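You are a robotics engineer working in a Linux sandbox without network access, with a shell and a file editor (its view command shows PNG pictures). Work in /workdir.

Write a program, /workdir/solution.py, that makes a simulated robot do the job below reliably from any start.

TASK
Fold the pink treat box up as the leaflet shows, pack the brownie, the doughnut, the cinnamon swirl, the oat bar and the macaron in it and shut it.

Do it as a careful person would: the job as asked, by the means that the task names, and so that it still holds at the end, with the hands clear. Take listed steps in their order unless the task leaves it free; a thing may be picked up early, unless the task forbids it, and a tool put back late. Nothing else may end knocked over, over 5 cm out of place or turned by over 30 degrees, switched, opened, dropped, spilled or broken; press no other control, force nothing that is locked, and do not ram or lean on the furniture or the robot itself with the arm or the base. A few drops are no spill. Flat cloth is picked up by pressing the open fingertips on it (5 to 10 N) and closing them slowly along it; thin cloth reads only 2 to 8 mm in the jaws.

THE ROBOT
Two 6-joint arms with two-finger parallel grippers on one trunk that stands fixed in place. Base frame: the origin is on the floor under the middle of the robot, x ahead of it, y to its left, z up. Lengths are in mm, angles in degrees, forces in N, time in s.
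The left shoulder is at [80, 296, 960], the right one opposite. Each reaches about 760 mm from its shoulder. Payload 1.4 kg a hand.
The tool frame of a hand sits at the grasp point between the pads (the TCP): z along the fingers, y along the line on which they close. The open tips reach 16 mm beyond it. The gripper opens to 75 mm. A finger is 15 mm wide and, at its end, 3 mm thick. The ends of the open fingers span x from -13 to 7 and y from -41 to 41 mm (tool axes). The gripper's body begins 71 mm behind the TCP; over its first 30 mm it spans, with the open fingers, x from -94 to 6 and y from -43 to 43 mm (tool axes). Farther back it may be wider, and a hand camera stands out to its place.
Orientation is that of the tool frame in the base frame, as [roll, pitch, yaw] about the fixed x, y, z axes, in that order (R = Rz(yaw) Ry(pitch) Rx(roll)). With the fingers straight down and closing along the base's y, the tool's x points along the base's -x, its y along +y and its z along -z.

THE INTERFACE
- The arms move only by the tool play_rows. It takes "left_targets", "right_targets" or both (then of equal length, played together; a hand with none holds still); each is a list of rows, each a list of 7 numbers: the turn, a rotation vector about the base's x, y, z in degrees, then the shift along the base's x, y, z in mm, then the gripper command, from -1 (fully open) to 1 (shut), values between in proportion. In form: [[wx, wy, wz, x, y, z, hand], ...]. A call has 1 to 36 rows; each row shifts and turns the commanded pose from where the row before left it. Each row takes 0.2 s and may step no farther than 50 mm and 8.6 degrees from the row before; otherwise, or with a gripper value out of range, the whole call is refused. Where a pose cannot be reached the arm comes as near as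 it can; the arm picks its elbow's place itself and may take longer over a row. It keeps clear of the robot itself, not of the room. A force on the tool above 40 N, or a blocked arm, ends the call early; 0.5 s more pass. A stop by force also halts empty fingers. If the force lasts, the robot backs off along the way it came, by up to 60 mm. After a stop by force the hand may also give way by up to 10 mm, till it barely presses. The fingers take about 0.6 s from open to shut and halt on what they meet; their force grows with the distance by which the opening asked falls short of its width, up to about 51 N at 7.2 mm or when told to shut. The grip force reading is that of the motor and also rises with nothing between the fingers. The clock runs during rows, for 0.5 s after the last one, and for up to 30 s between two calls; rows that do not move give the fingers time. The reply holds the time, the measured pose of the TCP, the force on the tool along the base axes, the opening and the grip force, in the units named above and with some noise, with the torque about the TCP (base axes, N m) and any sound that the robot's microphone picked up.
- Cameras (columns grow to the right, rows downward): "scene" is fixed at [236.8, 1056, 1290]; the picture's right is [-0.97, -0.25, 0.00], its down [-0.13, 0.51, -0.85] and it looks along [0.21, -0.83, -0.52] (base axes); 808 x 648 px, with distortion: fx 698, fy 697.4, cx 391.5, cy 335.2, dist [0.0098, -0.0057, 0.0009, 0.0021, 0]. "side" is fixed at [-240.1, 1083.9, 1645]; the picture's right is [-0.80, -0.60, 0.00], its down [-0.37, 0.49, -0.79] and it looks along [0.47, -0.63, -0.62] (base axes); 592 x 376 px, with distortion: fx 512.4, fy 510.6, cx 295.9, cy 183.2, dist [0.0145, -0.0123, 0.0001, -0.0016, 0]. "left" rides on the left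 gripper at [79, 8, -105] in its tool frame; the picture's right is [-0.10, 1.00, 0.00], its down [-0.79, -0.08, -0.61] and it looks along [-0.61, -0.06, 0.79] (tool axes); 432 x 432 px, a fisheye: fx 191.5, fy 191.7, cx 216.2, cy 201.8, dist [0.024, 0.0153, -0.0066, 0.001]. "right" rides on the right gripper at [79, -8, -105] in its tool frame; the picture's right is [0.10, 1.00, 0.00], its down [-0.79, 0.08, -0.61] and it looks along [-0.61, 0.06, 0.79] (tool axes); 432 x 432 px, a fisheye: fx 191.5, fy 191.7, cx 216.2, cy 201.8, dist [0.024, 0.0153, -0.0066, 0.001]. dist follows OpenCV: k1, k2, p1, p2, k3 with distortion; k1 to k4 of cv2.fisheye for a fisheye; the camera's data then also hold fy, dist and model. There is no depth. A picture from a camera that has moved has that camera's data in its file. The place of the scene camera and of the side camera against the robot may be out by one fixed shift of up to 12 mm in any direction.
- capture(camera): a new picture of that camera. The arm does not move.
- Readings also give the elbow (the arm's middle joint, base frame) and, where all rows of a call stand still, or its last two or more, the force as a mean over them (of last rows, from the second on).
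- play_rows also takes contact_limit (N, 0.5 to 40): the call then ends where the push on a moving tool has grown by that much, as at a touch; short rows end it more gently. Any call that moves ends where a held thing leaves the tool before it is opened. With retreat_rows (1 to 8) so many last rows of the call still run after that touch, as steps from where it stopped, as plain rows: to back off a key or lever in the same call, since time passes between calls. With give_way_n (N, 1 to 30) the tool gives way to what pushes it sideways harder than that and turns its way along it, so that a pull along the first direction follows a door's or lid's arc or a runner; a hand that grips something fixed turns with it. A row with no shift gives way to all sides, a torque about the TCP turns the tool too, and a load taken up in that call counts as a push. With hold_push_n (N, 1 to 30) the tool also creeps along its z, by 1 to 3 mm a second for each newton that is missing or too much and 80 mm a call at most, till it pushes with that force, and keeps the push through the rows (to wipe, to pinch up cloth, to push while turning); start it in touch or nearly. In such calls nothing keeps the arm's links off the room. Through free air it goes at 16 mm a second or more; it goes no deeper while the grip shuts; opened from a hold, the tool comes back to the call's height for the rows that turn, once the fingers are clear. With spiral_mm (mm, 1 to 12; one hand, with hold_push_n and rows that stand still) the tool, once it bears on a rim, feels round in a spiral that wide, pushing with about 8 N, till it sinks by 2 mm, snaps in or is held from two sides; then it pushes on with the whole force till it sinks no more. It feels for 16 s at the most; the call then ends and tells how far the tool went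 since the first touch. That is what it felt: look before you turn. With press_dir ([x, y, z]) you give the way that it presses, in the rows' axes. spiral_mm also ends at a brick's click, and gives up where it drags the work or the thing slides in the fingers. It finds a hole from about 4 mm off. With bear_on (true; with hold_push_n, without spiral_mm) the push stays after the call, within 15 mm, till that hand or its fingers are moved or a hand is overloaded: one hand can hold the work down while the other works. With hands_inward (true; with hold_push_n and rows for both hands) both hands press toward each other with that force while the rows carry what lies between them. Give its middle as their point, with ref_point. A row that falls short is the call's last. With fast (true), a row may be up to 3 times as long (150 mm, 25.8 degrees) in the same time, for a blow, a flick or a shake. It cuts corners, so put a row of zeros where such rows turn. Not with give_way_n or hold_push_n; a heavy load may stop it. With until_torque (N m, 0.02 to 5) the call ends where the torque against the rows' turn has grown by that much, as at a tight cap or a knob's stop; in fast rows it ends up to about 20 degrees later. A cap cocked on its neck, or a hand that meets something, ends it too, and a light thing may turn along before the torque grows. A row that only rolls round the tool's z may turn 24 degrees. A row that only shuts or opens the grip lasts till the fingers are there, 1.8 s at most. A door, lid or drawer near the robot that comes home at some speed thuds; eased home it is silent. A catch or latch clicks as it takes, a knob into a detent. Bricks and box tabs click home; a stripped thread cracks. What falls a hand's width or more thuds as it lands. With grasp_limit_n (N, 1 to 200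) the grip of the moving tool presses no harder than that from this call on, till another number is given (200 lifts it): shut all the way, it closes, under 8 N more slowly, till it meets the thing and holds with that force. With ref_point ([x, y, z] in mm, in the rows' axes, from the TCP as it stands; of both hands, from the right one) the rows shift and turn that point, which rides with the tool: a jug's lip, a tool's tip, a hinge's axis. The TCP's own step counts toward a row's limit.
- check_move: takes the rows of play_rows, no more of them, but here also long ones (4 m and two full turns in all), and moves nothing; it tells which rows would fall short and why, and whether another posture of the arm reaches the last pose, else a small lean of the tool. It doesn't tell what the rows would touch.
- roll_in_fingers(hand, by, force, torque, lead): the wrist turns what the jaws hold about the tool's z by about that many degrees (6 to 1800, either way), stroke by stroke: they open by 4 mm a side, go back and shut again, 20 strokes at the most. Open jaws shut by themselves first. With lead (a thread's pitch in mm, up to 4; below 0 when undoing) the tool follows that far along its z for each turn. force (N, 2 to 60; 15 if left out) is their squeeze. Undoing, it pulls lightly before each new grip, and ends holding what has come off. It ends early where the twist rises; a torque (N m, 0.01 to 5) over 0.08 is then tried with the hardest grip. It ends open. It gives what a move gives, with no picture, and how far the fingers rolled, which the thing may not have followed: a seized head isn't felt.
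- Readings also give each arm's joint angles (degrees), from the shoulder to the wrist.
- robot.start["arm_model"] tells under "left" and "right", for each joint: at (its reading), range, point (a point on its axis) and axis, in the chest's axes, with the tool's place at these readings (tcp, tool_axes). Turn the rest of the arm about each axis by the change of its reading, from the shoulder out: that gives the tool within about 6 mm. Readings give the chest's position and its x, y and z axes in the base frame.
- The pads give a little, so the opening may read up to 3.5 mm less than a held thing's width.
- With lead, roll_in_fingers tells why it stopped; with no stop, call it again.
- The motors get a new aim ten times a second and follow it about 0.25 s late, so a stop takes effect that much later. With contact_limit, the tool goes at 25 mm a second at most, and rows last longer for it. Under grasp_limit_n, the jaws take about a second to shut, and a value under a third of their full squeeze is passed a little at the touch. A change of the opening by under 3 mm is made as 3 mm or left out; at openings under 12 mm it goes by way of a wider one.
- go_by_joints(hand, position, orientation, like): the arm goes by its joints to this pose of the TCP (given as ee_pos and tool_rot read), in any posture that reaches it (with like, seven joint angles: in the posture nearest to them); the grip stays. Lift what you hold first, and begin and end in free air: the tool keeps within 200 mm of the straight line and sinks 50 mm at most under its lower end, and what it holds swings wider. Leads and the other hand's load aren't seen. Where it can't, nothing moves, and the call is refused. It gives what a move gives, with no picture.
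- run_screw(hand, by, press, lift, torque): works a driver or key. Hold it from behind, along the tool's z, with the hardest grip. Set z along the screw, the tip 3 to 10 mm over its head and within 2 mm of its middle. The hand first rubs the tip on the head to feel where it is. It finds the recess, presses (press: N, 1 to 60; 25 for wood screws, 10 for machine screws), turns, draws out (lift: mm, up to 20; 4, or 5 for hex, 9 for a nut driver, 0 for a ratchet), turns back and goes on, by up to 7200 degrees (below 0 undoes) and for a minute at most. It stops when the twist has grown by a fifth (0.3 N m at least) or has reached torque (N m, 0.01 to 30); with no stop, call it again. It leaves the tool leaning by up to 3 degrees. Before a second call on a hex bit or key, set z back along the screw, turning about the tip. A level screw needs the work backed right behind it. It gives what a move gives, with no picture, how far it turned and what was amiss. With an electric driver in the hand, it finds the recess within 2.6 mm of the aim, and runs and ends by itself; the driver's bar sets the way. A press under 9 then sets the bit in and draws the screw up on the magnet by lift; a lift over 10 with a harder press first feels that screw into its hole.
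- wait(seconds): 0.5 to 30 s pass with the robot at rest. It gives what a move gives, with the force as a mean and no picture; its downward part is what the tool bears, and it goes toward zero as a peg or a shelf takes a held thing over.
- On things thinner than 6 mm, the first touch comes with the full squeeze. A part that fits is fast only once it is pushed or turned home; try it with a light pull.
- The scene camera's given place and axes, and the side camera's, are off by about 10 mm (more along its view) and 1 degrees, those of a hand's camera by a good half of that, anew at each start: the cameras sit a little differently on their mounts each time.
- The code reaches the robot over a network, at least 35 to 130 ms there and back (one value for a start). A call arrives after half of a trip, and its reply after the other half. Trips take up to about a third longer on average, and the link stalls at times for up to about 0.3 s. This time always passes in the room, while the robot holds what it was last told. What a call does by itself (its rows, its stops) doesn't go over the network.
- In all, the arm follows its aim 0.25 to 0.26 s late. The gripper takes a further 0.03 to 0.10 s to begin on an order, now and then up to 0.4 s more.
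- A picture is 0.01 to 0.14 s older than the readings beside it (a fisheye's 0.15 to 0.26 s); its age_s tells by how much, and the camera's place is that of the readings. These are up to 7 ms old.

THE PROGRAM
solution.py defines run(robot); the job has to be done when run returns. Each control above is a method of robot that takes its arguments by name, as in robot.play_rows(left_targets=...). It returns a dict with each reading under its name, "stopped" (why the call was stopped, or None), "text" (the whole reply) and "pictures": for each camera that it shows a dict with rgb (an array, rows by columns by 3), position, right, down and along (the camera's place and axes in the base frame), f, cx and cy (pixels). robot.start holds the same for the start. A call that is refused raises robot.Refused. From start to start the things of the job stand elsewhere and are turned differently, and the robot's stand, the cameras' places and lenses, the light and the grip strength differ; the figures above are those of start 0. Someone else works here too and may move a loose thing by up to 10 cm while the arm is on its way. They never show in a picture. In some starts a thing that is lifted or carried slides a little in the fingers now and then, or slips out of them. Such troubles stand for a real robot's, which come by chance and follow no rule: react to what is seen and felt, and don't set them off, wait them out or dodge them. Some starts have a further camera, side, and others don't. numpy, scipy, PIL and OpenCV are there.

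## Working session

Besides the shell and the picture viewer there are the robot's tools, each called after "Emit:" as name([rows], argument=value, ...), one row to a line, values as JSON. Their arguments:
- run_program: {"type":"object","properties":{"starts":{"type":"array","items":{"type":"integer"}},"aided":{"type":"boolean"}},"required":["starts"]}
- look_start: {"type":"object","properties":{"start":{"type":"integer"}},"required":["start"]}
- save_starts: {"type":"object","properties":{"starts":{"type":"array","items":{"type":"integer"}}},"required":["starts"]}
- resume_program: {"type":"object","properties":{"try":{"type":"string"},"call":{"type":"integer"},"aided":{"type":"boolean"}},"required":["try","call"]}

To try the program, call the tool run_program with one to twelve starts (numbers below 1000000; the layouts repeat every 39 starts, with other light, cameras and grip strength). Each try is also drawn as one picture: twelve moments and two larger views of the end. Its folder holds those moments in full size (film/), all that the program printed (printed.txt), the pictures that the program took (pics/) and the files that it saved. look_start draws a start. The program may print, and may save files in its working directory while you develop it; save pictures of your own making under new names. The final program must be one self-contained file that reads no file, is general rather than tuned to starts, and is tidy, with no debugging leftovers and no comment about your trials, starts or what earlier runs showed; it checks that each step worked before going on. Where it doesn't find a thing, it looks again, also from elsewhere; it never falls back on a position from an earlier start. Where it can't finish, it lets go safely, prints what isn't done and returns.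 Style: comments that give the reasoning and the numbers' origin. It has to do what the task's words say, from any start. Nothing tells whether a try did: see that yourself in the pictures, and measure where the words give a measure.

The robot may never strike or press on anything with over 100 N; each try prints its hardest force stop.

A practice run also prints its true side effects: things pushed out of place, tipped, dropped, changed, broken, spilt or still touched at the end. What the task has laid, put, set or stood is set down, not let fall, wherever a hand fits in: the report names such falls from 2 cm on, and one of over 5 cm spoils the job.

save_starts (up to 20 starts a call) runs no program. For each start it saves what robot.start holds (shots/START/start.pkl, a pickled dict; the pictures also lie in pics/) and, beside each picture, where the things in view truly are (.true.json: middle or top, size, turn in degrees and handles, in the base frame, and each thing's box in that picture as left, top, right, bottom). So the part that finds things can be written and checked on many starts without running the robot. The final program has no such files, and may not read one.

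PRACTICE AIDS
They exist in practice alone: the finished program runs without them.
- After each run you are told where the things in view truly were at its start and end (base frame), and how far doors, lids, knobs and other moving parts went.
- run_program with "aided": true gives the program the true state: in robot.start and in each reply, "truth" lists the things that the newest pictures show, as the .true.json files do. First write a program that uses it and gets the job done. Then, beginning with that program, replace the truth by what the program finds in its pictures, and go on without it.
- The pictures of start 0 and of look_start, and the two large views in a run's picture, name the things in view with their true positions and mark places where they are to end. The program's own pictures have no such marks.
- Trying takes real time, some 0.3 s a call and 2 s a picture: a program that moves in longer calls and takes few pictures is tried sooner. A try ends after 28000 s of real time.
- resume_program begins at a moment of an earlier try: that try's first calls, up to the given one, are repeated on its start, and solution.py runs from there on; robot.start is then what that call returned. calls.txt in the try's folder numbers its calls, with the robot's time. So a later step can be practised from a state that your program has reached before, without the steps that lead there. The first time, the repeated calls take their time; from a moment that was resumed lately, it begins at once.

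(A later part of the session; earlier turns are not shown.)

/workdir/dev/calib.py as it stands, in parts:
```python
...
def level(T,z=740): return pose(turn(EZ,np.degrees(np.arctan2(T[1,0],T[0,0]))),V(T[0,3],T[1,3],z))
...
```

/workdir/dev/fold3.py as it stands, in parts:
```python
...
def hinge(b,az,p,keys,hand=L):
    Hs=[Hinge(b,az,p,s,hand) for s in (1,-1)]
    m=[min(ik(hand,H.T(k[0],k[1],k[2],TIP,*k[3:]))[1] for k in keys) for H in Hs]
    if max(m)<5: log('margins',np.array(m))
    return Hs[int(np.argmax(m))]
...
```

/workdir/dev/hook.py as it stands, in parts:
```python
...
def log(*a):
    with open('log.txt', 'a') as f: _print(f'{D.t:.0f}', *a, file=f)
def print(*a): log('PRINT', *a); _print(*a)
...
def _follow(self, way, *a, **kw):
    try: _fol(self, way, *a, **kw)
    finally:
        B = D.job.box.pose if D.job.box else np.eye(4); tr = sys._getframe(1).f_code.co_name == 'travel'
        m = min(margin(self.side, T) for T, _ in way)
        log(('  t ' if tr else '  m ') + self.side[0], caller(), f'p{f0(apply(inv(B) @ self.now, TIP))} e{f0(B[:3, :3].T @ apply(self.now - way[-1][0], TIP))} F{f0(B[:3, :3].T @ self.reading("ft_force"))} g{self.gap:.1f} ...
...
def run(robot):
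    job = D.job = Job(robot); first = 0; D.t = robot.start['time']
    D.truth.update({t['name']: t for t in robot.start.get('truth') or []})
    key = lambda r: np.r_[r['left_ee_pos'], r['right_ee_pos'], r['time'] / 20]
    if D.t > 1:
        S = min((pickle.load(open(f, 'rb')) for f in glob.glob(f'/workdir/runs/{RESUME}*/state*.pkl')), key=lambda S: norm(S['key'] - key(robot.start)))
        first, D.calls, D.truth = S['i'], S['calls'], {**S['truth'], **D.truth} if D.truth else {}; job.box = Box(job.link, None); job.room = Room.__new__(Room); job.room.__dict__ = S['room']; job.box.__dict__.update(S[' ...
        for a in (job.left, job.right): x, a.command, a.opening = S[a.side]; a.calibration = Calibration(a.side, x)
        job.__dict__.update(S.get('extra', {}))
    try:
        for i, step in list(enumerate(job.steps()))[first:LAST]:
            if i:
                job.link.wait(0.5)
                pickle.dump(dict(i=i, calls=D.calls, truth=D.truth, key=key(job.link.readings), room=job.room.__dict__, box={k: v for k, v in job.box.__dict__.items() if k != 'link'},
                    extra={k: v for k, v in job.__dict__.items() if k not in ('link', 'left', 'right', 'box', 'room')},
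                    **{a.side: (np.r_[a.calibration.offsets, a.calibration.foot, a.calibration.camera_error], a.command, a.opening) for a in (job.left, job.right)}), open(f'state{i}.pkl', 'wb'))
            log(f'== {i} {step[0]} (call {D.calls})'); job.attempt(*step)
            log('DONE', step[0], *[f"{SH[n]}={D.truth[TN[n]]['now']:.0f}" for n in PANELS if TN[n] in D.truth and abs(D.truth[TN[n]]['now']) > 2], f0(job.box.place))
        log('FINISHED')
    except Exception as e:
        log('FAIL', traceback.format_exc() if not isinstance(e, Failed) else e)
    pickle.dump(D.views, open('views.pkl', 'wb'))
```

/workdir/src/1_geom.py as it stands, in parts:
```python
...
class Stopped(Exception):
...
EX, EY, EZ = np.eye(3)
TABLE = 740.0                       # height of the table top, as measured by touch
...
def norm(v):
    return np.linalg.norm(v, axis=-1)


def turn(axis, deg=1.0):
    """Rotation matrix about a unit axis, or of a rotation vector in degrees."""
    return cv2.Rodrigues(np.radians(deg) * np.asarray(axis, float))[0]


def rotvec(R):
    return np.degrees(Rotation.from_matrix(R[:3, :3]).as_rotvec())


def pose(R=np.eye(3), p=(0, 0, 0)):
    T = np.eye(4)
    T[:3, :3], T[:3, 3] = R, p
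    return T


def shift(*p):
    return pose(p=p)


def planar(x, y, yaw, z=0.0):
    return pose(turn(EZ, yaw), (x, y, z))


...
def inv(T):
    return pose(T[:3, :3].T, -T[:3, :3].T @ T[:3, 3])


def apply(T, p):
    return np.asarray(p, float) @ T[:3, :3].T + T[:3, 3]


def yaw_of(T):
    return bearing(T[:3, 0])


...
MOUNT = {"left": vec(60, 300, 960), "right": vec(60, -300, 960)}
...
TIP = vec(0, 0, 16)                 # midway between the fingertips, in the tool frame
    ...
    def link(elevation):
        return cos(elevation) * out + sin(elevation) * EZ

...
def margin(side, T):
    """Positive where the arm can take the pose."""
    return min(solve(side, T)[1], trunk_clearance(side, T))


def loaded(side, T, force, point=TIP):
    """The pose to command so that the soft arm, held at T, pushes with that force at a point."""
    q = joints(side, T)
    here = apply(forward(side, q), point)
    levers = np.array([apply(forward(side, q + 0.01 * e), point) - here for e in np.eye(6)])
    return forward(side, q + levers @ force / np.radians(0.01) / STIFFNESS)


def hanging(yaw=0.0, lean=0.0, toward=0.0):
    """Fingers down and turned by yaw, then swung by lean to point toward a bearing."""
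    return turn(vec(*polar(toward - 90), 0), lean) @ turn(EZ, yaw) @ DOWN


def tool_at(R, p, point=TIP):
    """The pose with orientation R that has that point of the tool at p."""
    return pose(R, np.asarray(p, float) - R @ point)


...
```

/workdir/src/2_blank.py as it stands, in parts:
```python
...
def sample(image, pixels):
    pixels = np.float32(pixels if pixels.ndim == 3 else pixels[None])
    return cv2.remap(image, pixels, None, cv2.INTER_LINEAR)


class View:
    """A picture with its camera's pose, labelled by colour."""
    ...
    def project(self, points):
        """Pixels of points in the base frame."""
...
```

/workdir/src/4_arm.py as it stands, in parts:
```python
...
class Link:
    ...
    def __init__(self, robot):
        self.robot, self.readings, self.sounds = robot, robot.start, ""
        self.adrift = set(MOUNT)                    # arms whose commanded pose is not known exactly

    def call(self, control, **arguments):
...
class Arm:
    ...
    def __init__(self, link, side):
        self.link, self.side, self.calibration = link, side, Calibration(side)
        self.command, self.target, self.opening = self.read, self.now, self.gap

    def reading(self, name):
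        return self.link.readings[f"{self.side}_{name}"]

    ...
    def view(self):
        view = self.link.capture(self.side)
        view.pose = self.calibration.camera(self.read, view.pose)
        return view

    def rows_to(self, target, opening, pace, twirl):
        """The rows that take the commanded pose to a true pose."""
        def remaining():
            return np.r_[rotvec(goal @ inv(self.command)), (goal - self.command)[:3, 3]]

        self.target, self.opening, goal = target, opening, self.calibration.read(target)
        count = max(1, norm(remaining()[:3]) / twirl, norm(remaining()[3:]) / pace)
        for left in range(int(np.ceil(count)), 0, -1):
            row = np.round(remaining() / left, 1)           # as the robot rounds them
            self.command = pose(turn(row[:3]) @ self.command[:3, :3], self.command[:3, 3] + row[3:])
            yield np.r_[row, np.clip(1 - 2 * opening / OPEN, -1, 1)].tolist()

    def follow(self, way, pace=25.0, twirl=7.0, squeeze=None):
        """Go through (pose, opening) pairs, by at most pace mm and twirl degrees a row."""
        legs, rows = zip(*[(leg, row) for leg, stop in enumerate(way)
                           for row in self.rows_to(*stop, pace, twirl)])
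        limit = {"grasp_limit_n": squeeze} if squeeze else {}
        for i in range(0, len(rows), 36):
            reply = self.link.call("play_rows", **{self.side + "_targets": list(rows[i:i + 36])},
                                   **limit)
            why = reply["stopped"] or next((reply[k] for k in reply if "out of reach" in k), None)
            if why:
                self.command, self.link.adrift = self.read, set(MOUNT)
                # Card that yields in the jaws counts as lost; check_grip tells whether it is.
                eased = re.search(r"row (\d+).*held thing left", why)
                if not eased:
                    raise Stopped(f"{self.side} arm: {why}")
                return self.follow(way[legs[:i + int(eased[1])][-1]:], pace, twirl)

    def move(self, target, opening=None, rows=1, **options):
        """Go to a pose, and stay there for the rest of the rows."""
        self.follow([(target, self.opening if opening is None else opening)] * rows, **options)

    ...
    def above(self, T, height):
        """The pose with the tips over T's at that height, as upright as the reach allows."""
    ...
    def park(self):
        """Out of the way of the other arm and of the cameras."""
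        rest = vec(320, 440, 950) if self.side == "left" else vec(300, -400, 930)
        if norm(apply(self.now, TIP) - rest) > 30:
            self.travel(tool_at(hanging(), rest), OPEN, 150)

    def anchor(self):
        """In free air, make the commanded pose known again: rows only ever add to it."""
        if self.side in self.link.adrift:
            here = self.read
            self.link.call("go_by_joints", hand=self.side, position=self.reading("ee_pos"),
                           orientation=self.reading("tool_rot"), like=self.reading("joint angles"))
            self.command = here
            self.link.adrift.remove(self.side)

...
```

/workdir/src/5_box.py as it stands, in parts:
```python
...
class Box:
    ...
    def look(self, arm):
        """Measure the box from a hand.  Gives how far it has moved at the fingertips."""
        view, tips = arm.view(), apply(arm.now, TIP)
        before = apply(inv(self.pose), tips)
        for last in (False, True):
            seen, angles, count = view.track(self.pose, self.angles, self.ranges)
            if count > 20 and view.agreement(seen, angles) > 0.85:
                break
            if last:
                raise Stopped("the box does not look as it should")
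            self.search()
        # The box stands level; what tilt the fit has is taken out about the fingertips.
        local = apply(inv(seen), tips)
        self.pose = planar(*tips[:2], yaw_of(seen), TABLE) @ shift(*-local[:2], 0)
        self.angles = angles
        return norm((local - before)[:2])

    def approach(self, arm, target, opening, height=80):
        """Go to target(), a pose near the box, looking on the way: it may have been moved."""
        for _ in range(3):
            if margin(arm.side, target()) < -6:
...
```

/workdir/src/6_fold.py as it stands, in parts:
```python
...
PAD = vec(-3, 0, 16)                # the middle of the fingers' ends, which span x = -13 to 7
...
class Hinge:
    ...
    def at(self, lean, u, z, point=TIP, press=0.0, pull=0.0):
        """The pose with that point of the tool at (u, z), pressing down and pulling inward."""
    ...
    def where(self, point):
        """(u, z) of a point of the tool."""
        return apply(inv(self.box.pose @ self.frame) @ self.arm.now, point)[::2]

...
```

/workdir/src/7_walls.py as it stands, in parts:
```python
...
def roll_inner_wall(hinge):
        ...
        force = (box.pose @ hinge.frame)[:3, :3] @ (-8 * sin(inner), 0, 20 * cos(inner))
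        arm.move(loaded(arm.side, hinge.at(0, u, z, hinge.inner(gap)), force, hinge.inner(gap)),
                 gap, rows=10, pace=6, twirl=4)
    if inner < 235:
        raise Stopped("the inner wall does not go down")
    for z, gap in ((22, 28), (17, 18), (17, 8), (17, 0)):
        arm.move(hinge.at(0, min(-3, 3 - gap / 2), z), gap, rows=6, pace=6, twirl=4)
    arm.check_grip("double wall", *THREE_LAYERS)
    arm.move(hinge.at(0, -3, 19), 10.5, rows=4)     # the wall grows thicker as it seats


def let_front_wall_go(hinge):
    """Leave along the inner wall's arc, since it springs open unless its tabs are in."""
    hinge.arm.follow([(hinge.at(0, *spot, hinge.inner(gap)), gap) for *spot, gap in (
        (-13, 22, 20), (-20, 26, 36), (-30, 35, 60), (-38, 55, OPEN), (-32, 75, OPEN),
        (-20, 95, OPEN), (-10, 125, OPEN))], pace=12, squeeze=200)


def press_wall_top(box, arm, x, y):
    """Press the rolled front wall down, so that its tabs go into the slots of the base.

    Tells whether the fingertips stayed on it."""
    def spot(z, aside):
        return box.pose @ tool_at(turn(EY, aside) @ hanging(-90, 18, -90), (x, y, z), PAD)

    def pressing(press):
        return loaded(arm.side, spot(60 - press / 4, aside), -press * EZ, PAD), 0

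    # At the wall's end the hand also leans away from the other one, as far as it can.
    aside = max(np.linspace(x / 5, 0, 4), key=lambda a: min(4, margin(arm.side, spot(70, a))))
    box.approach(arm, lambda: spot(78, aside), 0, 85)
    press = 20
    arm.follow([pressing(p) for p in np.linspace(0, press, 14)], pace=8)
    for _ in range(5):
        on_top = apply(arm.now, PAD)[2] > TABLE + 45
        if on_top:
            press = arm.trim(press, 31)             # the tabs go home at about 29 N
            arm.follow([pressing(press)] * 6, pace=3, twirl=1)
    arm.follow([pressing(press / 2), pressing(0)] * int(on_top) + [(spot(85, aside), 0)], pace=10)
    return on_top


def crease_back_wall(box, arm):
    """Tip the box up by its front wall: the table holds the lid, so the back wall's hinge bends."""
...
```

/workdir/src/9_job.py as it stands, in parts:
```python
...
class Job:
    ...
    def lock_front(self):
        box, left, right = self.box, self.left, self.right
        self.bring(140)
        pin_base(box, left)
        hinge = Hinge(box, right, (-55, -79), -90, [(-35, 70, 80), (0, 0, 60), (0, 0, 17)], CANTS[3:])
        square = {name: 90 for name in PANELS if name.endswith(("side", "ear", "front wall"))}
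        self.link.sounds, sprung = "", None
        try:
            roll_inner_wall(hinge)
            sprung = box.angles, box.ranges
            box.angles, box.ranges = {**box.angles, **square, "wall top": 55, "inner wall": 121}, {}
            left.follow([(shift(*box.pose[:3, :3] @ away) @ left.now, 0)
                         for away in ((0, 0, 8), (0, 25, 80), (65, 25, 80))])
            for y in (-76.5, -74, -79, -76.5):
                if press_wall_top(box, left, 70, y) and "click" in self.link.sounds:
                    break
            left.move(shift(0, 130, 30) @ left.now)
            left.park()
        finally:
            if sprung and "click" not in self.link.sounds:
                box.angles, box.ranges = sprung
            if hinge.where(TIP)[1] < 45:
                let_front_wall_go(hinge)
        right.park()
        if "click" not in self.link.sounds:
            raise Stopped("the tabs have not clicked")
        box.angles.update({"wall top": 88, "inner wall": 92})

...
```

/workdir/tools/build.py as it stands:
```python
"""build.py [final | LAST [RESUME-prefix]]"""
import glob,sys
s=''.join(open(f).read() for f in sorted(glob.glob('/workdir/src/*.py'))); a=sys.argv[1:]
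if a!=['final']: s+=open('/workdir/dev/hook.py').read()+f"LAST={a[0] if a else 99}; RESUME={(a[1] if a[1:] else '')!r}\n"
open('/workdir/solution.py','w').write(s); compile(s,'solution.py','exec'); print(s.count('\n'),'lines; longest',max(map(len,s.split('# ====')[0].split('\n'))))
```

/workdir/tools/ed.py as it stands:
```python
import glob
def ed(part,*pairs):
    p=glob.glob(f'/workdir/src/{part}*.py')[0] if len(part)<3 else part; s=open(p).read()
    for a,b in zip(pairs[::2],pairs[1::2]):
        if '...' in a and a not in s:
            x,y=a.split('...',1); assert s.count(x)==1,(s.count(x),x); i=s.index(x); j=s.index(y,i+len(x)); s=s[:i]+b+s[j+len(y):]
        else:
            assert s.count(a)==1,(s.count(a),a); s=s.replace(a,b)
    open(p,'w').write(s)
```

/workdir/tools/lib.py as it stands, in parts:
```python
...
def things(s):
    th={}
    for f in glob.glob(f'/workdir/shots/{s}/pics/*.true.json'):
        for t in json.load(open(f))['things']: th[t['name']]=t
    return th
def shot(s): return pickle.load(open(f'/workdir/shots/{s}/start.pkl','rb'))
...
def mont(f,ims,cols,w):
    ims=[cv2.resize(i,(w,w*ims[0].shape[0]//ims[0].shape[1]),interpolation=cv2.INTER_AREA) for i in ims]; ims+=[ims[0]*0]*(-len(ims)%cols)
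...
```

```bash
cd /workdir; tools/lg 090 10 "roll_inner" | cut -c1-130 | sed -n '12,32p'; grep -l "top 28" runs/*/log.txt; f=$(grep -l "top 28" runs/*/log.txt | tail -1); cut -c1-190 $f | grep "top \|loose\|off\|heard" | sed 's/LFE.*//'
```

```text
630 m r roll_inner_wall+41 p-55,-78,22 e0,-5,5 F-0,-3,8 g18.7/10 | 391,134,1 WT=37
632 m r roll_inner_wall+41 p-55,-81,20 e-0,-5,3 F1,-1,5 g10.1/18 | 391,135,1 RS=87 LS=87 WT=53
634 m r roll_inner_wall+41 p-55,-81,20 e-0,-5,3 F4,-0,6 g8.3/46 | 391,135,1 WT=57
634 m r roll_inner_wall+42 p-55,-81,20 e-0,-5,3 F1,1,6 g8.3/47 | 391,135,1
636 m r roll_inner_wall+43 p-55,-80,19 e0,-4,0 F1,1,2 g11.2/5 | 391,135,1 WT=54 IW=121
704 look r roll_inner_wall+21 #14 d4 n134 a0.98 z-1.9 err -0.6,-2.0,0.7 FW=53(51) WT=36(38) IW=73(72)
708 look r roll_inner_wall+21 #15 d3 n141 a0.97 z-4.3 err 2.6,-0.4,0.1 FW=50(51) WT=22(38) IW=63(72)
713 m r roll_inner_wall+27 p-54,-62,51 e6,17,8 F-1,-0,9 g41.0/0 | 390,129,1 RS=86 LS=86 LFE=117 FW=92 WT=34 IW=66
716 m r roll_inner_wall+36 p-55,-74,49 e13,27,12 F2,1,16 g64.4/1 | 390,129,1
719 m r roll_inner_wall+36 p-55,-75,47 e13,29,12 F1,1,18 g64.4/1 | 390,129,1 IW=70
721 m r roll_inner_wall+36 p-56,-74,46 e12,31,12 F0,1,19 g61.6/1 | 390,129,1 RS=88 LS=88 IW=72
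724 m r roll_inner_wall+36 p-56,-76,44 e12,31,12 F-0,2,20 g61.6/1 | 390,129,1 IW=74
727 m r roll_inner_wall+36 p-56,-76,43 e12,33,13 F-0,1,21 g61.6/1 | 390,129,1 LFE=115
729 m r roll_inner_wall+36 p-56,-77,42 e13,33,13 F-0,2,20 g61.6/1 | 390,129,1 LS=90 IW=78
732 m r roll_inner_wall+36 p-56,-76,40 e13,34,11 F1,1,18 g58.7/1 | 390,129,1 RS=91 LFE=98 IW=83
735 m r roll_inner_wall+36 p-59,-89,30 e10,22,3 F0,3,1 g58.7/2 | 390,129,1 LS=86 LFE=89 FW=89 WT=48 IW=104
738 m r roll_inner_wall+36 p-59,-98,22 e9,23,2 F1,3,3 g45.0/2 | 391,128,2 RS=88 WT=61 IW=119
741 m r roll_inner_wall+41 p-57,-72,22 e-2,-4,0 F1,1,0 g28.4/1 | 391,125,3 WT=53 IW=100
744 m r roll_inner_wall+41 p-56,-78,18 e-1,-5,1 F1,-1,3 g16.6/1 | 391,125,3
746 m r roll_inner_wall+41 p-57,-79,18 e-2,-3,1 F-1,0,2 g9.0/10 | 391,126,2 WT=60 IW=119
752 m r roll_inner_wall+41 p-57,-79,18 e-2,-3,1 F-0,-1,3 g9.0/10 | 391,126,2
```

```bash
cd /workdir; python3 - <<'EOF'
exec(open('/workdir/tools/ed.py').read())
ed('4','''        self.adrift = set(MOUNT)                    # arms whose commanded pose is not known exactly
''','''        self.lose_commands()

    def read(self, side):
        turned = Rotation.from_euler("xyz", self.readings[side + "_tool_rot"], degrees=True)
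        return pose(turned.as_matrix(), self.readings[side + "_ee_pos"])

    def lose_commands(self):
        """After a stop both arms are commanded to where they are, give or take some millimetres."""
        self.commands, self.adrift = {side: self.read(side) for side in MOUNT}, set(MOUNT)
''','self.command, self.target, self.opening = self.read, self.now, self.gap','self.target, self.opening = self.now, self.gap',
'''        R = Rotation.from_euler("xyz", self.reading("tool_rot")...("ee_pos"))
''','''        return self.link.read(self.side)
''','''        def remaining():...+ row[3:])
''','''        def remaining():
            return np.r_[rotvec(goal @ inv(command)), (goal - command)[:3, 3]]

        self.target, self.opening = target, opening
        command, goal = self.link.commands[self.side], self.calibration.read(target)
        count = max(1, norm(remaining()[:3]) / twirl, norm(remaining()[3:]) / pace)
        for left in range(int(np.ceil(count)), 0, -1):
            row = np.round(remaining() / left, 1)           # as the robot rounds them
            command[:] = pose(turn(row[:3]) @ command[:3, :3], command[:3, 3] + row[3:])
''','self.command, self.link.adrift = self.read, set(MOUNT)','self.link.lose_commands()','self.command = here','self.link.commands[self.side] = here')
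ed('5','if count > 20 and view.agreement','if view.agreement','''        # The box stands level...[:2])
''','''        local = apply(inv(seen), tips)
        moved = norm((local - before)[:2])
        if count > 50 or moved > 12:                # a view with few edges can only confirm
            # The box stands level; what tilt the fit has is taken out about the fingertips.
            self.pose = planar(*tips[:2], yaw_of(seen), TABLE) @ shift(*-local[:2], 0)
        self.angles = angles
        return moved
''')
ed('7','''    arm.move(hinge.at(0, -3, 19), 10.5, rows=4)     # the wall grows thicker as it seats
''','''    # Enough to keep the tabs over their slots against the creases' 9 N, and no more.
    arm.move(hinge.at(0, -3, 19), rows=3, squeeze=16)
''','def press_wall_top(box, arm, x, y):','def press_wall_top(box, arm, x, y, holder=None):','''    Tells whether the fingertips stayed on it."""...    press = 20
''','''    The hand that holds it, at the hinge holder, helps.  Tells whether the fingers stayed on top."""
    def spot(z, lean):
        return box.pose @ tool_at(turn(EY, lean[0]) @ hanging(-90, lean[1], -90), (x, y, z), PAD)

    def pressing(press):
        return loaded(arm.side, spot(60 - press / 4, lean), -press * EZ, PAD), 0

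    # Away from the other hand as far as it can, and else upright.
    lean = max(itertools.product(np.linspace(x / 5, 0, 4), (0, 6, 12, 18)),
               key=lambda lean: min(5, margin(arm.side, spot(78, lean))))
    box.approach(arm, lambda: spot(78, lean), 0, 85)
    press = 20
''','''    for _ in range(5):
        on_top''','''    for helping in (5, 10, 15, 18, 18):
        on_top''','''twirl=1)
''','''twirl=1)
            if holder:
                holder.arm.move(holder.at(0, -3, 19, press=helping), rows=3, pace=4, twirl=2)
    if holder:
        holder.arm.move(holder.at(0, *holder.where(TIP), press=3), pace=6, twirl=3)
''','spot(85, aside)','spot(85, lean)')
ed('9','press_wall_top(box, left, 70, y)','press_wall_top(box, left, 70, y, hinge)','''            left.move(shift(0, 130, 30) @ left.now)
            left.park()
        finally:
''','''        finally:
''','''            if hinge.where(TIP)[1] < 45:
                let_front_wall_go(hinge)
''','''            left.follow([(left.above(shift(0, y, 0) @ left.now, 100), 0) for y in (10, 130)])
            if hinge.where(TIP)[1] < 45:
                let_front_wall_go(hinge)
''')
ed('/workdir/dev/hook.py','x, a.command, a.opening = S[a.side]','x, job.link.commands[a.side], a.opening = S[a.side]; job.link.adrift = set()','a.calibration.camera_error], a.command,','a.calibration.camera_error], job.link.commands[a.side],')
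EOF
python3 tools/build.py 99 089_start22
```

```text
1510 lines; longest 102
```

Emit:
resume_program(try="089_start22", call=314, aided=true)

```text
start 22: the program ran to its end; ended at 982 s after 229 calls; force stops 0; side effects: none; picture: runs/091_start22/film.png
truly, at the start (base frame, mm): pink treat box middle [447.0, 167.0, 741.0], turned -4.0 degrees; brownie middle [363.0, -135.0, 766.0], turned -83.0 degrees; pink treat box inside top [447.0, 169.0, 743.0], turned -4.0 degrees; doughnut middle [447.0, -130.0, 763.0], turned -87.0 degrees; cinnamon swirl middle [532.0, -125.0, 763.0], turned -47.0 degrees; oat bar middle [392.0, -237.0, 763.0], turned 0.0 degrees; macaron middle [511.0, -230.0, 764.0], turned -87.0 degrees; pink treat box left front ear middle [317.0, 70.0, 741.0], turned to -0.0 degrees (shut 90.0, open 0.0); serving board middle [449.0, -185.0, 746.0], turned -87.0 degrees; pink treat box left side middle [324.0, 175.0, 741.0], turned to 0.0 degrees (shut 90.0, open 0.0); pink treat box wall top middle [438.0, 31.0, 741.0], turned to -0.0 degrees (shut 90.0, open 0.0); pink treat box front wall middle [440.0, 61.0, 741.0], turned to -0.0 degrees (shut 90.0, open 0.0); pink treat box inner wall middle [436.0, 2.0, 741.0], turned to -0.0 degrees (shut 90.0, open 0.0); pink treat box left back ear middle [331.0, 280.0, 741.0], turned to 0.0 degrees (shut 90.0, open 0.0); pink treat box back wall middle [454.0, 272.0, 741.0], turned to -0.0 degrees (shut 90.0, open 0.0); pink treat box right front ear middle [563.0, 54.0, 741.0], turned to -0.0 degrees (shut 90.0, open 0.0)
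truly, at the end (base frame, mm): pink treat box middle [400.0, 126.0, 741.0], turned -4.0 degrees; brownie middle [363.0, -135.0, 766.0], turned -83.0 degrees; pink treat box inside top [400.0, 127.0, 743.0], turned -4.0 degrees; doughnut middle [447.0, -130.0, 763.0], turned -87.0 degrees; cinnamon swirl middle [532.0, -125.0, 763.0], turned -47.0 degrees; oat bar middle [392.0, -237.0, 763.0], turned 0.0 degrees; macaron middle [511.0, -230.0, 764.0], turned -87.0 degrees; pink treat box wall top middle [395.0, 50.0, 795.0], turned to 87.8 degrees (shut 90.0, open 0.0); pink treat box inner wall middle [395.0, 54.0, 769.0], turned to 91.4 degrees (shut 90.0, open 0.0); pink treat box front wall middle [395.0, 47.0, 768.0], turned to 89.5 degrees (shut 90.0, open 0.0); pink treat box left side middle [303.0, 132.0, 768.0], turned to 89.2 degrees (shut 90.0, open 0.0); pink treat box right side middle [497.0, 120.0, 768.0], turned to 89.2 degrees (shut 90.0, open 0.0); pink treat box right back ear middle [472.0, 198.0, 768.0], turned to 87.6 degrees (shut 90.0, open 0.0); pink treat box left back ear middle [338.0, 208.0, 768.0], turned to 85.6 degrees (shut 90.0, open 0.0); pink treat box back wall middle [407.0, 228.0, 754.0], turned to 27.4 degrees (shut 90.0, open 0.0); serving board middle [449.0, -185.0, 746.0], turned -87.0 degrees
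truly, parts that move: pink treat box left front ear turns from 90 (shut) to 0 (open) degrees: -0 at the start, -0 to 90 on the way, 89.6 at the end; pink treat box left side turns from 90 (shut) to 0 (open) degrees: 0 at the start, 0 to 89.2 on the way, 89.2 at the end; pink treat box wall top turns from 90 (shut) to 0 (open) degrees: -0 at the start, -0 to 89.8 on the way, 87.8 at the end; pink treat box front wall turns from 90 (shut) to 0 (open) degrees: -0 at the start, -0 to 90.6 on the way, 89.5 at the end; pink treat box inner wall turns from 90 (shut) to 0 (open) degrees: -0 at the start, -0 to 125.3 on the way, 91.4 at the end; pink treat box left back ear turns from 90 (shut) to 0 (open) degrees: 0 at the start, 0 to 88 on the way, 85.6 at the end; pink treat box back wall turns from 90 (shut) to 0 (open) degrees: -0 at the start, -0.1 to 67.3 on the way, 27.4 at the end; pink treat box right front ear turns from 90 (shut) to 0 (open) degrees: -0 at the start, -0 to 90 on the way, 89.6 at the end
```

```bash
cd /workdir; tools/lg 091; tools/lg 091 10 "press_wall|let_|!|lock" | cut -c1-130 | head -24
```

```text
## 091_start22
982 FINISHED
982 DONE raise the back wall RS=89 LS=89 RBE=88 LBE=86 RFE=90 LFE=90 FW=90 WT=88 IW=91 BW=27 RW=98 LW=95 FL=45 399,125,-3
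## 091_start22
568 == 10 lock the front wall (call 315)
636 m l lock_front+11 p70,43,80 e-0,-0,0 F-4,-0,-1 g0.0/39 | 392,135,0
642 look l press_wall_top+13 #7 d4 n82 a0.99 z3.9 err 0.1,0.7,-0.2
644 look l press_wall_top+13 #8 d5 n58 a0.99 z2.5 err -1.4,-4.3,-0.2
648 m l press_wall_top+15 p71,-71,57 e-9,-3,19 F1,0,25 g0.0/38 | 392,135,0
650 m l press_wall_top+20 p70,-71,55 e-11,-4,21 F-1,1,26 g0.0/39 | 392,135,0
652 m r press_wall_top+22 p-55,-73,19 e2,6,4 F-1,3,7 g8.6/19 | 392,135,0
654 m l press_wall_top+20 p69,-70,54 e-13,-4,23 F2,-1,29 g0.0/39 | 392,135,0 WT=62 IW=118
655 m r press_wall_top+22 p-55,-73,18 e4,8,7 F-0,1,10 g8.6/19 | 392,135,0
657 m l press_wall_top+20 p70,-70,54 e-14,-4,23 F-1,1,28 g0.0/38 | 392,135,0 WT=65 IW=115
659 ! heard : click, click
659 m r press_wall_top+22 p-56,-74,15 e6,10,8 F-2,1,13 g9.0/17 | 392,134,0 WT=81 IW=100
660 m l press_wall_top+20 p69,-70,52 e-15,-5,24 F1,-0,29 g0.0/38 | 392,134,0
662 m r press_wall_top+22 p-56,-74,15 e7,12,10 F-1,-0,16 g9.4/17 | 392,134,0 WT=83 IW=98
664 m l press_wall_top+20 p69,-70,51 e-16,-5,24 F1,0,30 g0.0/38 | 392,134,0 WT=86 IW=94
665 m r press_wall_top+22 p-56,-74,14 e7,12,10 F0,1,15 g9.4/17 | 392,134,0
666 m r press_wall_top+24 p-56,-73,15 e1,3,4 F-2,-3,5 g9.0/18 | 392,134,0 WT=90 IW=91
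668 m l press_wall_top+25 p70,-73,82 e0,1,-2 F0,-1,-0 g0.0/39 | 392,134,0
670 m l lock_front+19 p68,58,99 e-1,1,-1 F1,-0,-1 g0.0/39 | 392,134,0
674 m r let_front_wall_go+2 p-55,-107,123 e0,0,-2 F1,3,0 g74.5/0 | 392,134,0
679 DONE lock the front wall RS=89 LS=89 RBE=89 LBE=86 RFE=90 LFE=90 FW=90 WT=88 IW=91 391,131,-0
```

```bash
cd /workdir; sed -i 's/for y in (-76.5, -74, -79, -76.5)/for y in (-75, -78, -72, -75)/' src/9_job.py; cat > /tmp/a.py <<'EOF'
exec(open('/workdir/tools/lib.py').read())
ims=[]
for s in (1,3,5,8,13,20,27,30):
    th=things(s); v=View(shot(s)['pictures']['right']); c=np.mean([th[n]['centre'] for n in ('brownie','doughnut','cinnamon swirl','oat bar','macaron')],axis=0)
    x,y=np.meshgrid(np.arange(-150,150,.75),np.arange(150,-150,-.75))
    ims.append(sample(np.ascontiguousarray(v.data['rgb']),v.project(np.stack([x+c[0],y+c[1],x*0+774],-1))))
mont('/workdir/out/a.png',ims,4,400)
print({k:v for k,v in th['oat bar'].items()}, th.get('serving board'))
EOF
python3 /tmp/a.py; ls shots | wc -l
```

```text
{'name': 'oat bar', 'centre': [562.0, -88.0, 763.0], 'size': [75.0, 40.0, 22.0], 'yaw': -178.0, 'tilt': 0, 'foot_top_z': [752.0, 774.0]} None
40
```

View /workdir/out/a.png

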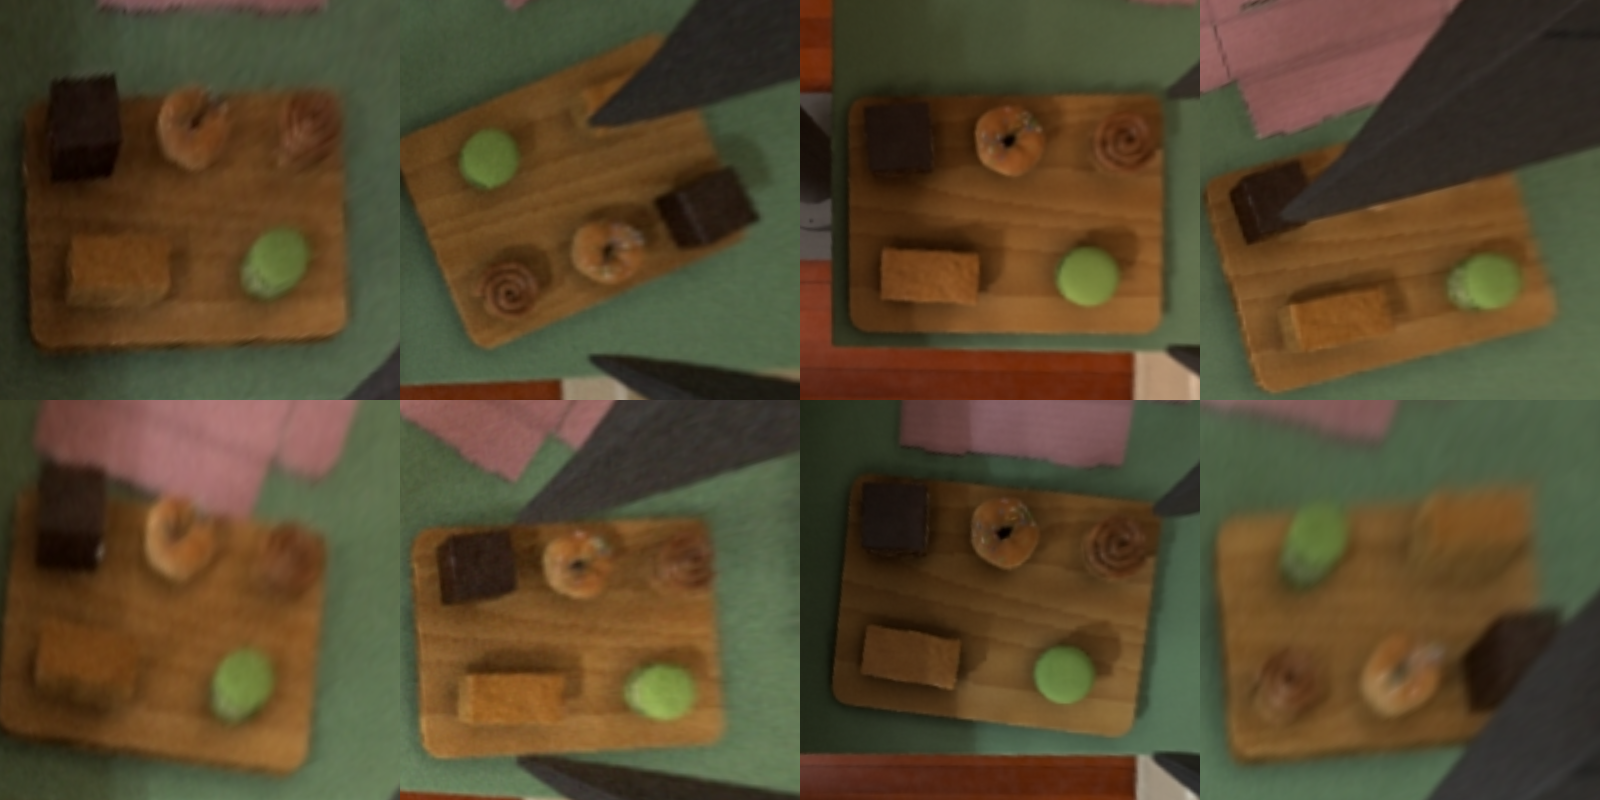

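```bash
cd /workdir; cat > /tmp/a.py <<'EOF'
exec(open('/workdir/tools/lib.py').read())
N=('brownie','doughnut','cinnamon swirl','oat bar','macaron'); S={n:[] for n in N+('board','table','boardabs','finger')}; SD={n:[] for n in S}
for s in range(39):
    th=things(s); v=View(shot(s)['pictures']['right'])
    if any(n not in th for n in N): continue
    F=np.dstack([v.red,v.blue,np.log(v.rgb.sum(2))]); g=np.array([(x,y,0) for x in np.arange(-16,17,2) for y in np.arange(-16,17,2) if np.hypot(x,y)<17])
    P={n:np.array(th[n]['centre'])+(0,0,8) for n in N}
    if norm((P['doughnut']-v.pose[:3,3])[:2])>330: continue
    get=lambda p,d: sample(F,v.project(p+g+(*d,0)))[0]
    d=max(itertools.product(range(-30,31,3),repeat=2),key=lambda d:-get(P['brownie'],d)[:,2].mean()-(get(P['macaron'],d)@(1.5,.6,-1)).mean())
    b=np.concatenate([get((P[a]+P[c])/2,d) for a,c in (('brownie','oat bar'),('doughnut','macaron'),('cinnamon swirl','macaron'),('doughnut','oat bar'))]); b0=np.median(b,0)
    for n in N: x=get(P[n],d)-b0; S[n].append(np.median(x,0)); SD[n].append(x.std(0))
    S['board'].append(b0*0); SD['board'].append(b.std(0)); S['boardabs'].append(b0); SD['boardabs'].append(b0*0)
    t=F[v.table>.9]-b0; S['table'].append(np.median(t,0)); SD['table'].append(t.std(0))
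    t=F[225:245,155:170].reshape(-1,3)-b0; S['finger'].append(np.median(t,0)); SD['finger'].append(t.std(0))
np.set_printoptions(precision=2)
for n in S: a=np.array(S[n]); print(f'{n:15}',len(a),np.median(a,0),np.percentile(a,15,axis=0),np.percentile(a,85,axis=0),'sd',np.median(SD[n],0))
EOF
python3 /tmp/a.py
```

```text
brownie         22 [-0.    0.36 -0.95] [-0.04  0.34 -1.13] [ 0.04  0.43 -0.86] sd [0.04 0.08 0.08]
doughnut        22 [0.01 0.11 0.04] [-0.01  0.07 -0.09] [0.05 0.15 0.09] sd [0.07 0.14 0.23]
cinnamon swirl  22 [ 0.08  0.13 -0.3 ] [-0.26  0.1  -0.51] [ 0.1   0.43 -0.16] sd [0.05 0.09 0.13]
oat bar         22 [ 0.06 -0.16  0.06] [ 0.04 -0.19  0.01] [ 0.07 -0.05  0.1 ] sd [0.02 0.05 0.04]
macaron         22 [-0.54  0.01  0.26] [-0.56 -0.    0.22] [-0.51  0.06  0.36] sd [0.02 0.04 0.07]
board           22 [0. 0. 0.] [0. 0. 0.] [ 0. -0.  0.] sd [0.02 0.05 0.12]
table           22 [-0.56  0.4  -0.01] [-0.57  0.37 -0.09] [-0.53  0.42  0.05] sd [0.03 0.06 0.2 ]
boardabs        22 [-0.  -0.7  0.6] [-0.01 -0.74  0.49] [ 0.01 -0.67  0.67] sd [0. 0. 0.]
finger          22 [-0.26  0.42  0.1 ] [-0.41  0.38 -0.85] [-0.2   0.46  0.41] sd [0.1  0.04 0.52]
```

```bash
cd /workdir; for r in 081 082; do sed -E 's/ (LFE|RFE|LBE|RBE|LS|RS|FW|IW)=[0-9-]+//g; s/ out\[[^]]*\]//; s/ g0.0\/[0-9.]+//; s/  +/ /g' runs/${r}_start33/log.txt | cut -c1-130 | head -$([ $r = 081 ] && echo 14 || echo 32); done; sed -E 's/ \| box.*//' runs/078_start33/log.txt | grep -A6 "== " | tail -22 | cut -c1-130
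```

```text
start 33
== shut
[375.1 129.7 740. ] [369.3 133.4 740. ]
813 raise: pin[ 0.7 1. 127.6] F[0.3 1.2] box 374,133,741,0,t0 WT=87 BW=87 LID=8 FL=54 LW=95 RW=87
814 lid 15: pin[-21.1 1.6 134.6] F[2.5 0.1] box 375,133,741,0,t0 WT=87 BW=90 LID=20 FL=54 LW=95 RW=87
815 lid 30: pin[-44. 1. 135.2] F[2.3 0.5] box 375,133,745,-1,t3 WT=87 BW=90 LID=32 FL=54 LW=95 RW=87
817 lid 45: pin[-70.8 1.3 129.4] F[ 2.6 -0.1] box 376,131,741,-2,t0 WT=87 LID=46 FL=54 LW=95 RW=87
818 lid 60: pin[-96. 1.9 115.8] F[1.4 1.4] box 376,131,741,-2,t0 WT=87 LID=60 FL=54 LW=95 RW=87
820 back: pin[-34.7 0. 78.3] F[0.3 2.8] box 376,132,741,-2,t0 WT=87 BW=90 LID=62 FL=54 LW=95
822 hover: pin[186.6 -5.7 127.3] F[-0. -1.4] box 376,132,741,-2,t0 WT=87 BW=90 LID=62 FL=54 LW=95 RW=87
[371.3 131.6 740. ]
824 trim: pin[-35.2 0.5 77.1] F[-0.2 3. ] box 376,132,741,-2,t0 WT=87 BW=90 LID=63 FL=54 LW=95 RW=87
825 trim: pin[-35.1 0.6 75.3] F[-0.4 3.3] box 376,132,741,-2,t0 WT=87 BW=90 LID=66 FL=54 LW=95 RW=87
827 fl 61: pin[158.3 -11.6 97.8] F[1.5 0.7] box 376,132,741,-2,t0 WT=87 BW=90 LID=66 FL=60 LW=95
start 33
826 fl 0.0: pin[177.9 -6.7 88.7] F[ 4.2 -0.1] box 376,132,741,-2,t0 WT=87 BW=90 LID=62 FL=54
827 fl 0.2: pin[171.8 -6.4 79.6] F[-3. 0.4] box 376,132,741,-2,t0 WT=87 BW=90 LID=63 FL=69
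828 fl 0.3: pin[165.3 -6.7 74.7] F[-0.9 -0.9] box 376,132,741,-2,t0 WT=87 BW=90 LID=64 FL=77
829 fl 0.5: pin[158.1 -7. 70.6] F[-1.8 -0.3] box 376,132,741,-2,t0 WT=87 BW=89 LID=64 FL=86
830 fl 0.7: pin[151.1 -6.9 66.6] F[-0.8 -0.4] box 376,132,741,-2,t0 WT=87 BW=88 LID=66 FL=93
831 fl 0.8: pin[143.8 -7. 63.2] F[ 0.9 -0.1] box 376,132,741,-2,t0 WT=87 BW=86 LID=69 FL=101
831 fl 1.0: pin[136.1 -7.3 60.8] F[0.9 1.4] box 376,132,741,-2,t0 WT=87 BW=85 LID=71 FL=109
832 dip: pin[132.4 -7.3 50.8] F[2. 1.6] box 377,138,741,-2,t0 WT=87 BW=86 LID=73 FL=106
834 in 62: pin[132.3 -7.5 50.8] F[1.9 1.6] box 377,144,741,-2,t0 WT=87 BW=86 LID=73 FL=97 LW=95
835 in 64: pin[132.5 -7.6 50.5] F[2. 0.8] box 377,144,741,-2,t0 WT=87 BW=90 LID=68 FL=103 LW=95
836 in 68: pin[134.6 -8.4 48.9] F[0.9 1.9] box 376,141,741,-2,t0 WT=87 BW=90 LID=68 FL=105 LW=95
837 in 72: pin[136.1 -9.4 47.2] F[ 2.8 -0.4] box 375,138,741,-2,t0 WT=87 BW=90 LID=69 FL=107 LW=95
838 in 76: pin[136.9 -9.8 46.4] F[ 1.9 -0.1] box 375,136,741,-2,t0 WT=87 BW=90 LID=74 FL=111 LW=95
839 in 80: pin[137.2 -10. 46.1] F[4.2 0.8] box 375,135,741,-2,t0 WT=87 BW=90 LID=75 FL=112 LW=95
840 in 83: pin[137.2 -9.9 46.1] F[4.1 1.3] box 375,135,741,-2,t0 WT=87 BW=90 LID=75 FL=112 LW=95
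842 out: pin[185.9 -7.3 107.3] F[-0.8 -0.7] box 373,127,741,-2,t0 WT=87 BW=89 LID=85 FL=93 LW=95
850 home 83: pin[-96.8 -2.7 65.2] F[1.2 0.2] box 373,126,741,-2,t0 WT=87 BW=87 LID=89 FL=90 LW=95 RW=88
852 home 85: pin[-117. -2.4 63.5] F[0.7 0.3] box 373,126,741,-2,t0 WT=87 LID=89 FL=90 LW=95 RW=88
853 home 88: pin[-116.9 -2.3 58.2] F[-0. 2.2] box 373,126,741,-2,t0 WT=87 LID=92 FL=88 LW=94 RW=88
854 home 90: pin[-116.9 -2.6 54.7] F[-0.5 3.3] box 373,126,741,-2,t0 WT=87 LID=93 FL=87 LW=94 RW=88
854 home 91: pin[-116.8 -2.4 52.8] F[0.8 2.1] box 373,126,741,-2,t0 WT=87 LID=94 FL=86 LW=94 RW=88
859 up: pin[-115.9 -1.2 60.5] F[1.7 0.2] box 373,126,741,-2,t0 WT=87 LID=94 FL=86 LW=94 RW=88
871 end: pin[-115.6 -1. 130.5] F[ 0.9 -0.6] box 373,126,741,-2,t0 WT=87 LID=94 FL=86 LW=94 RW=88
```

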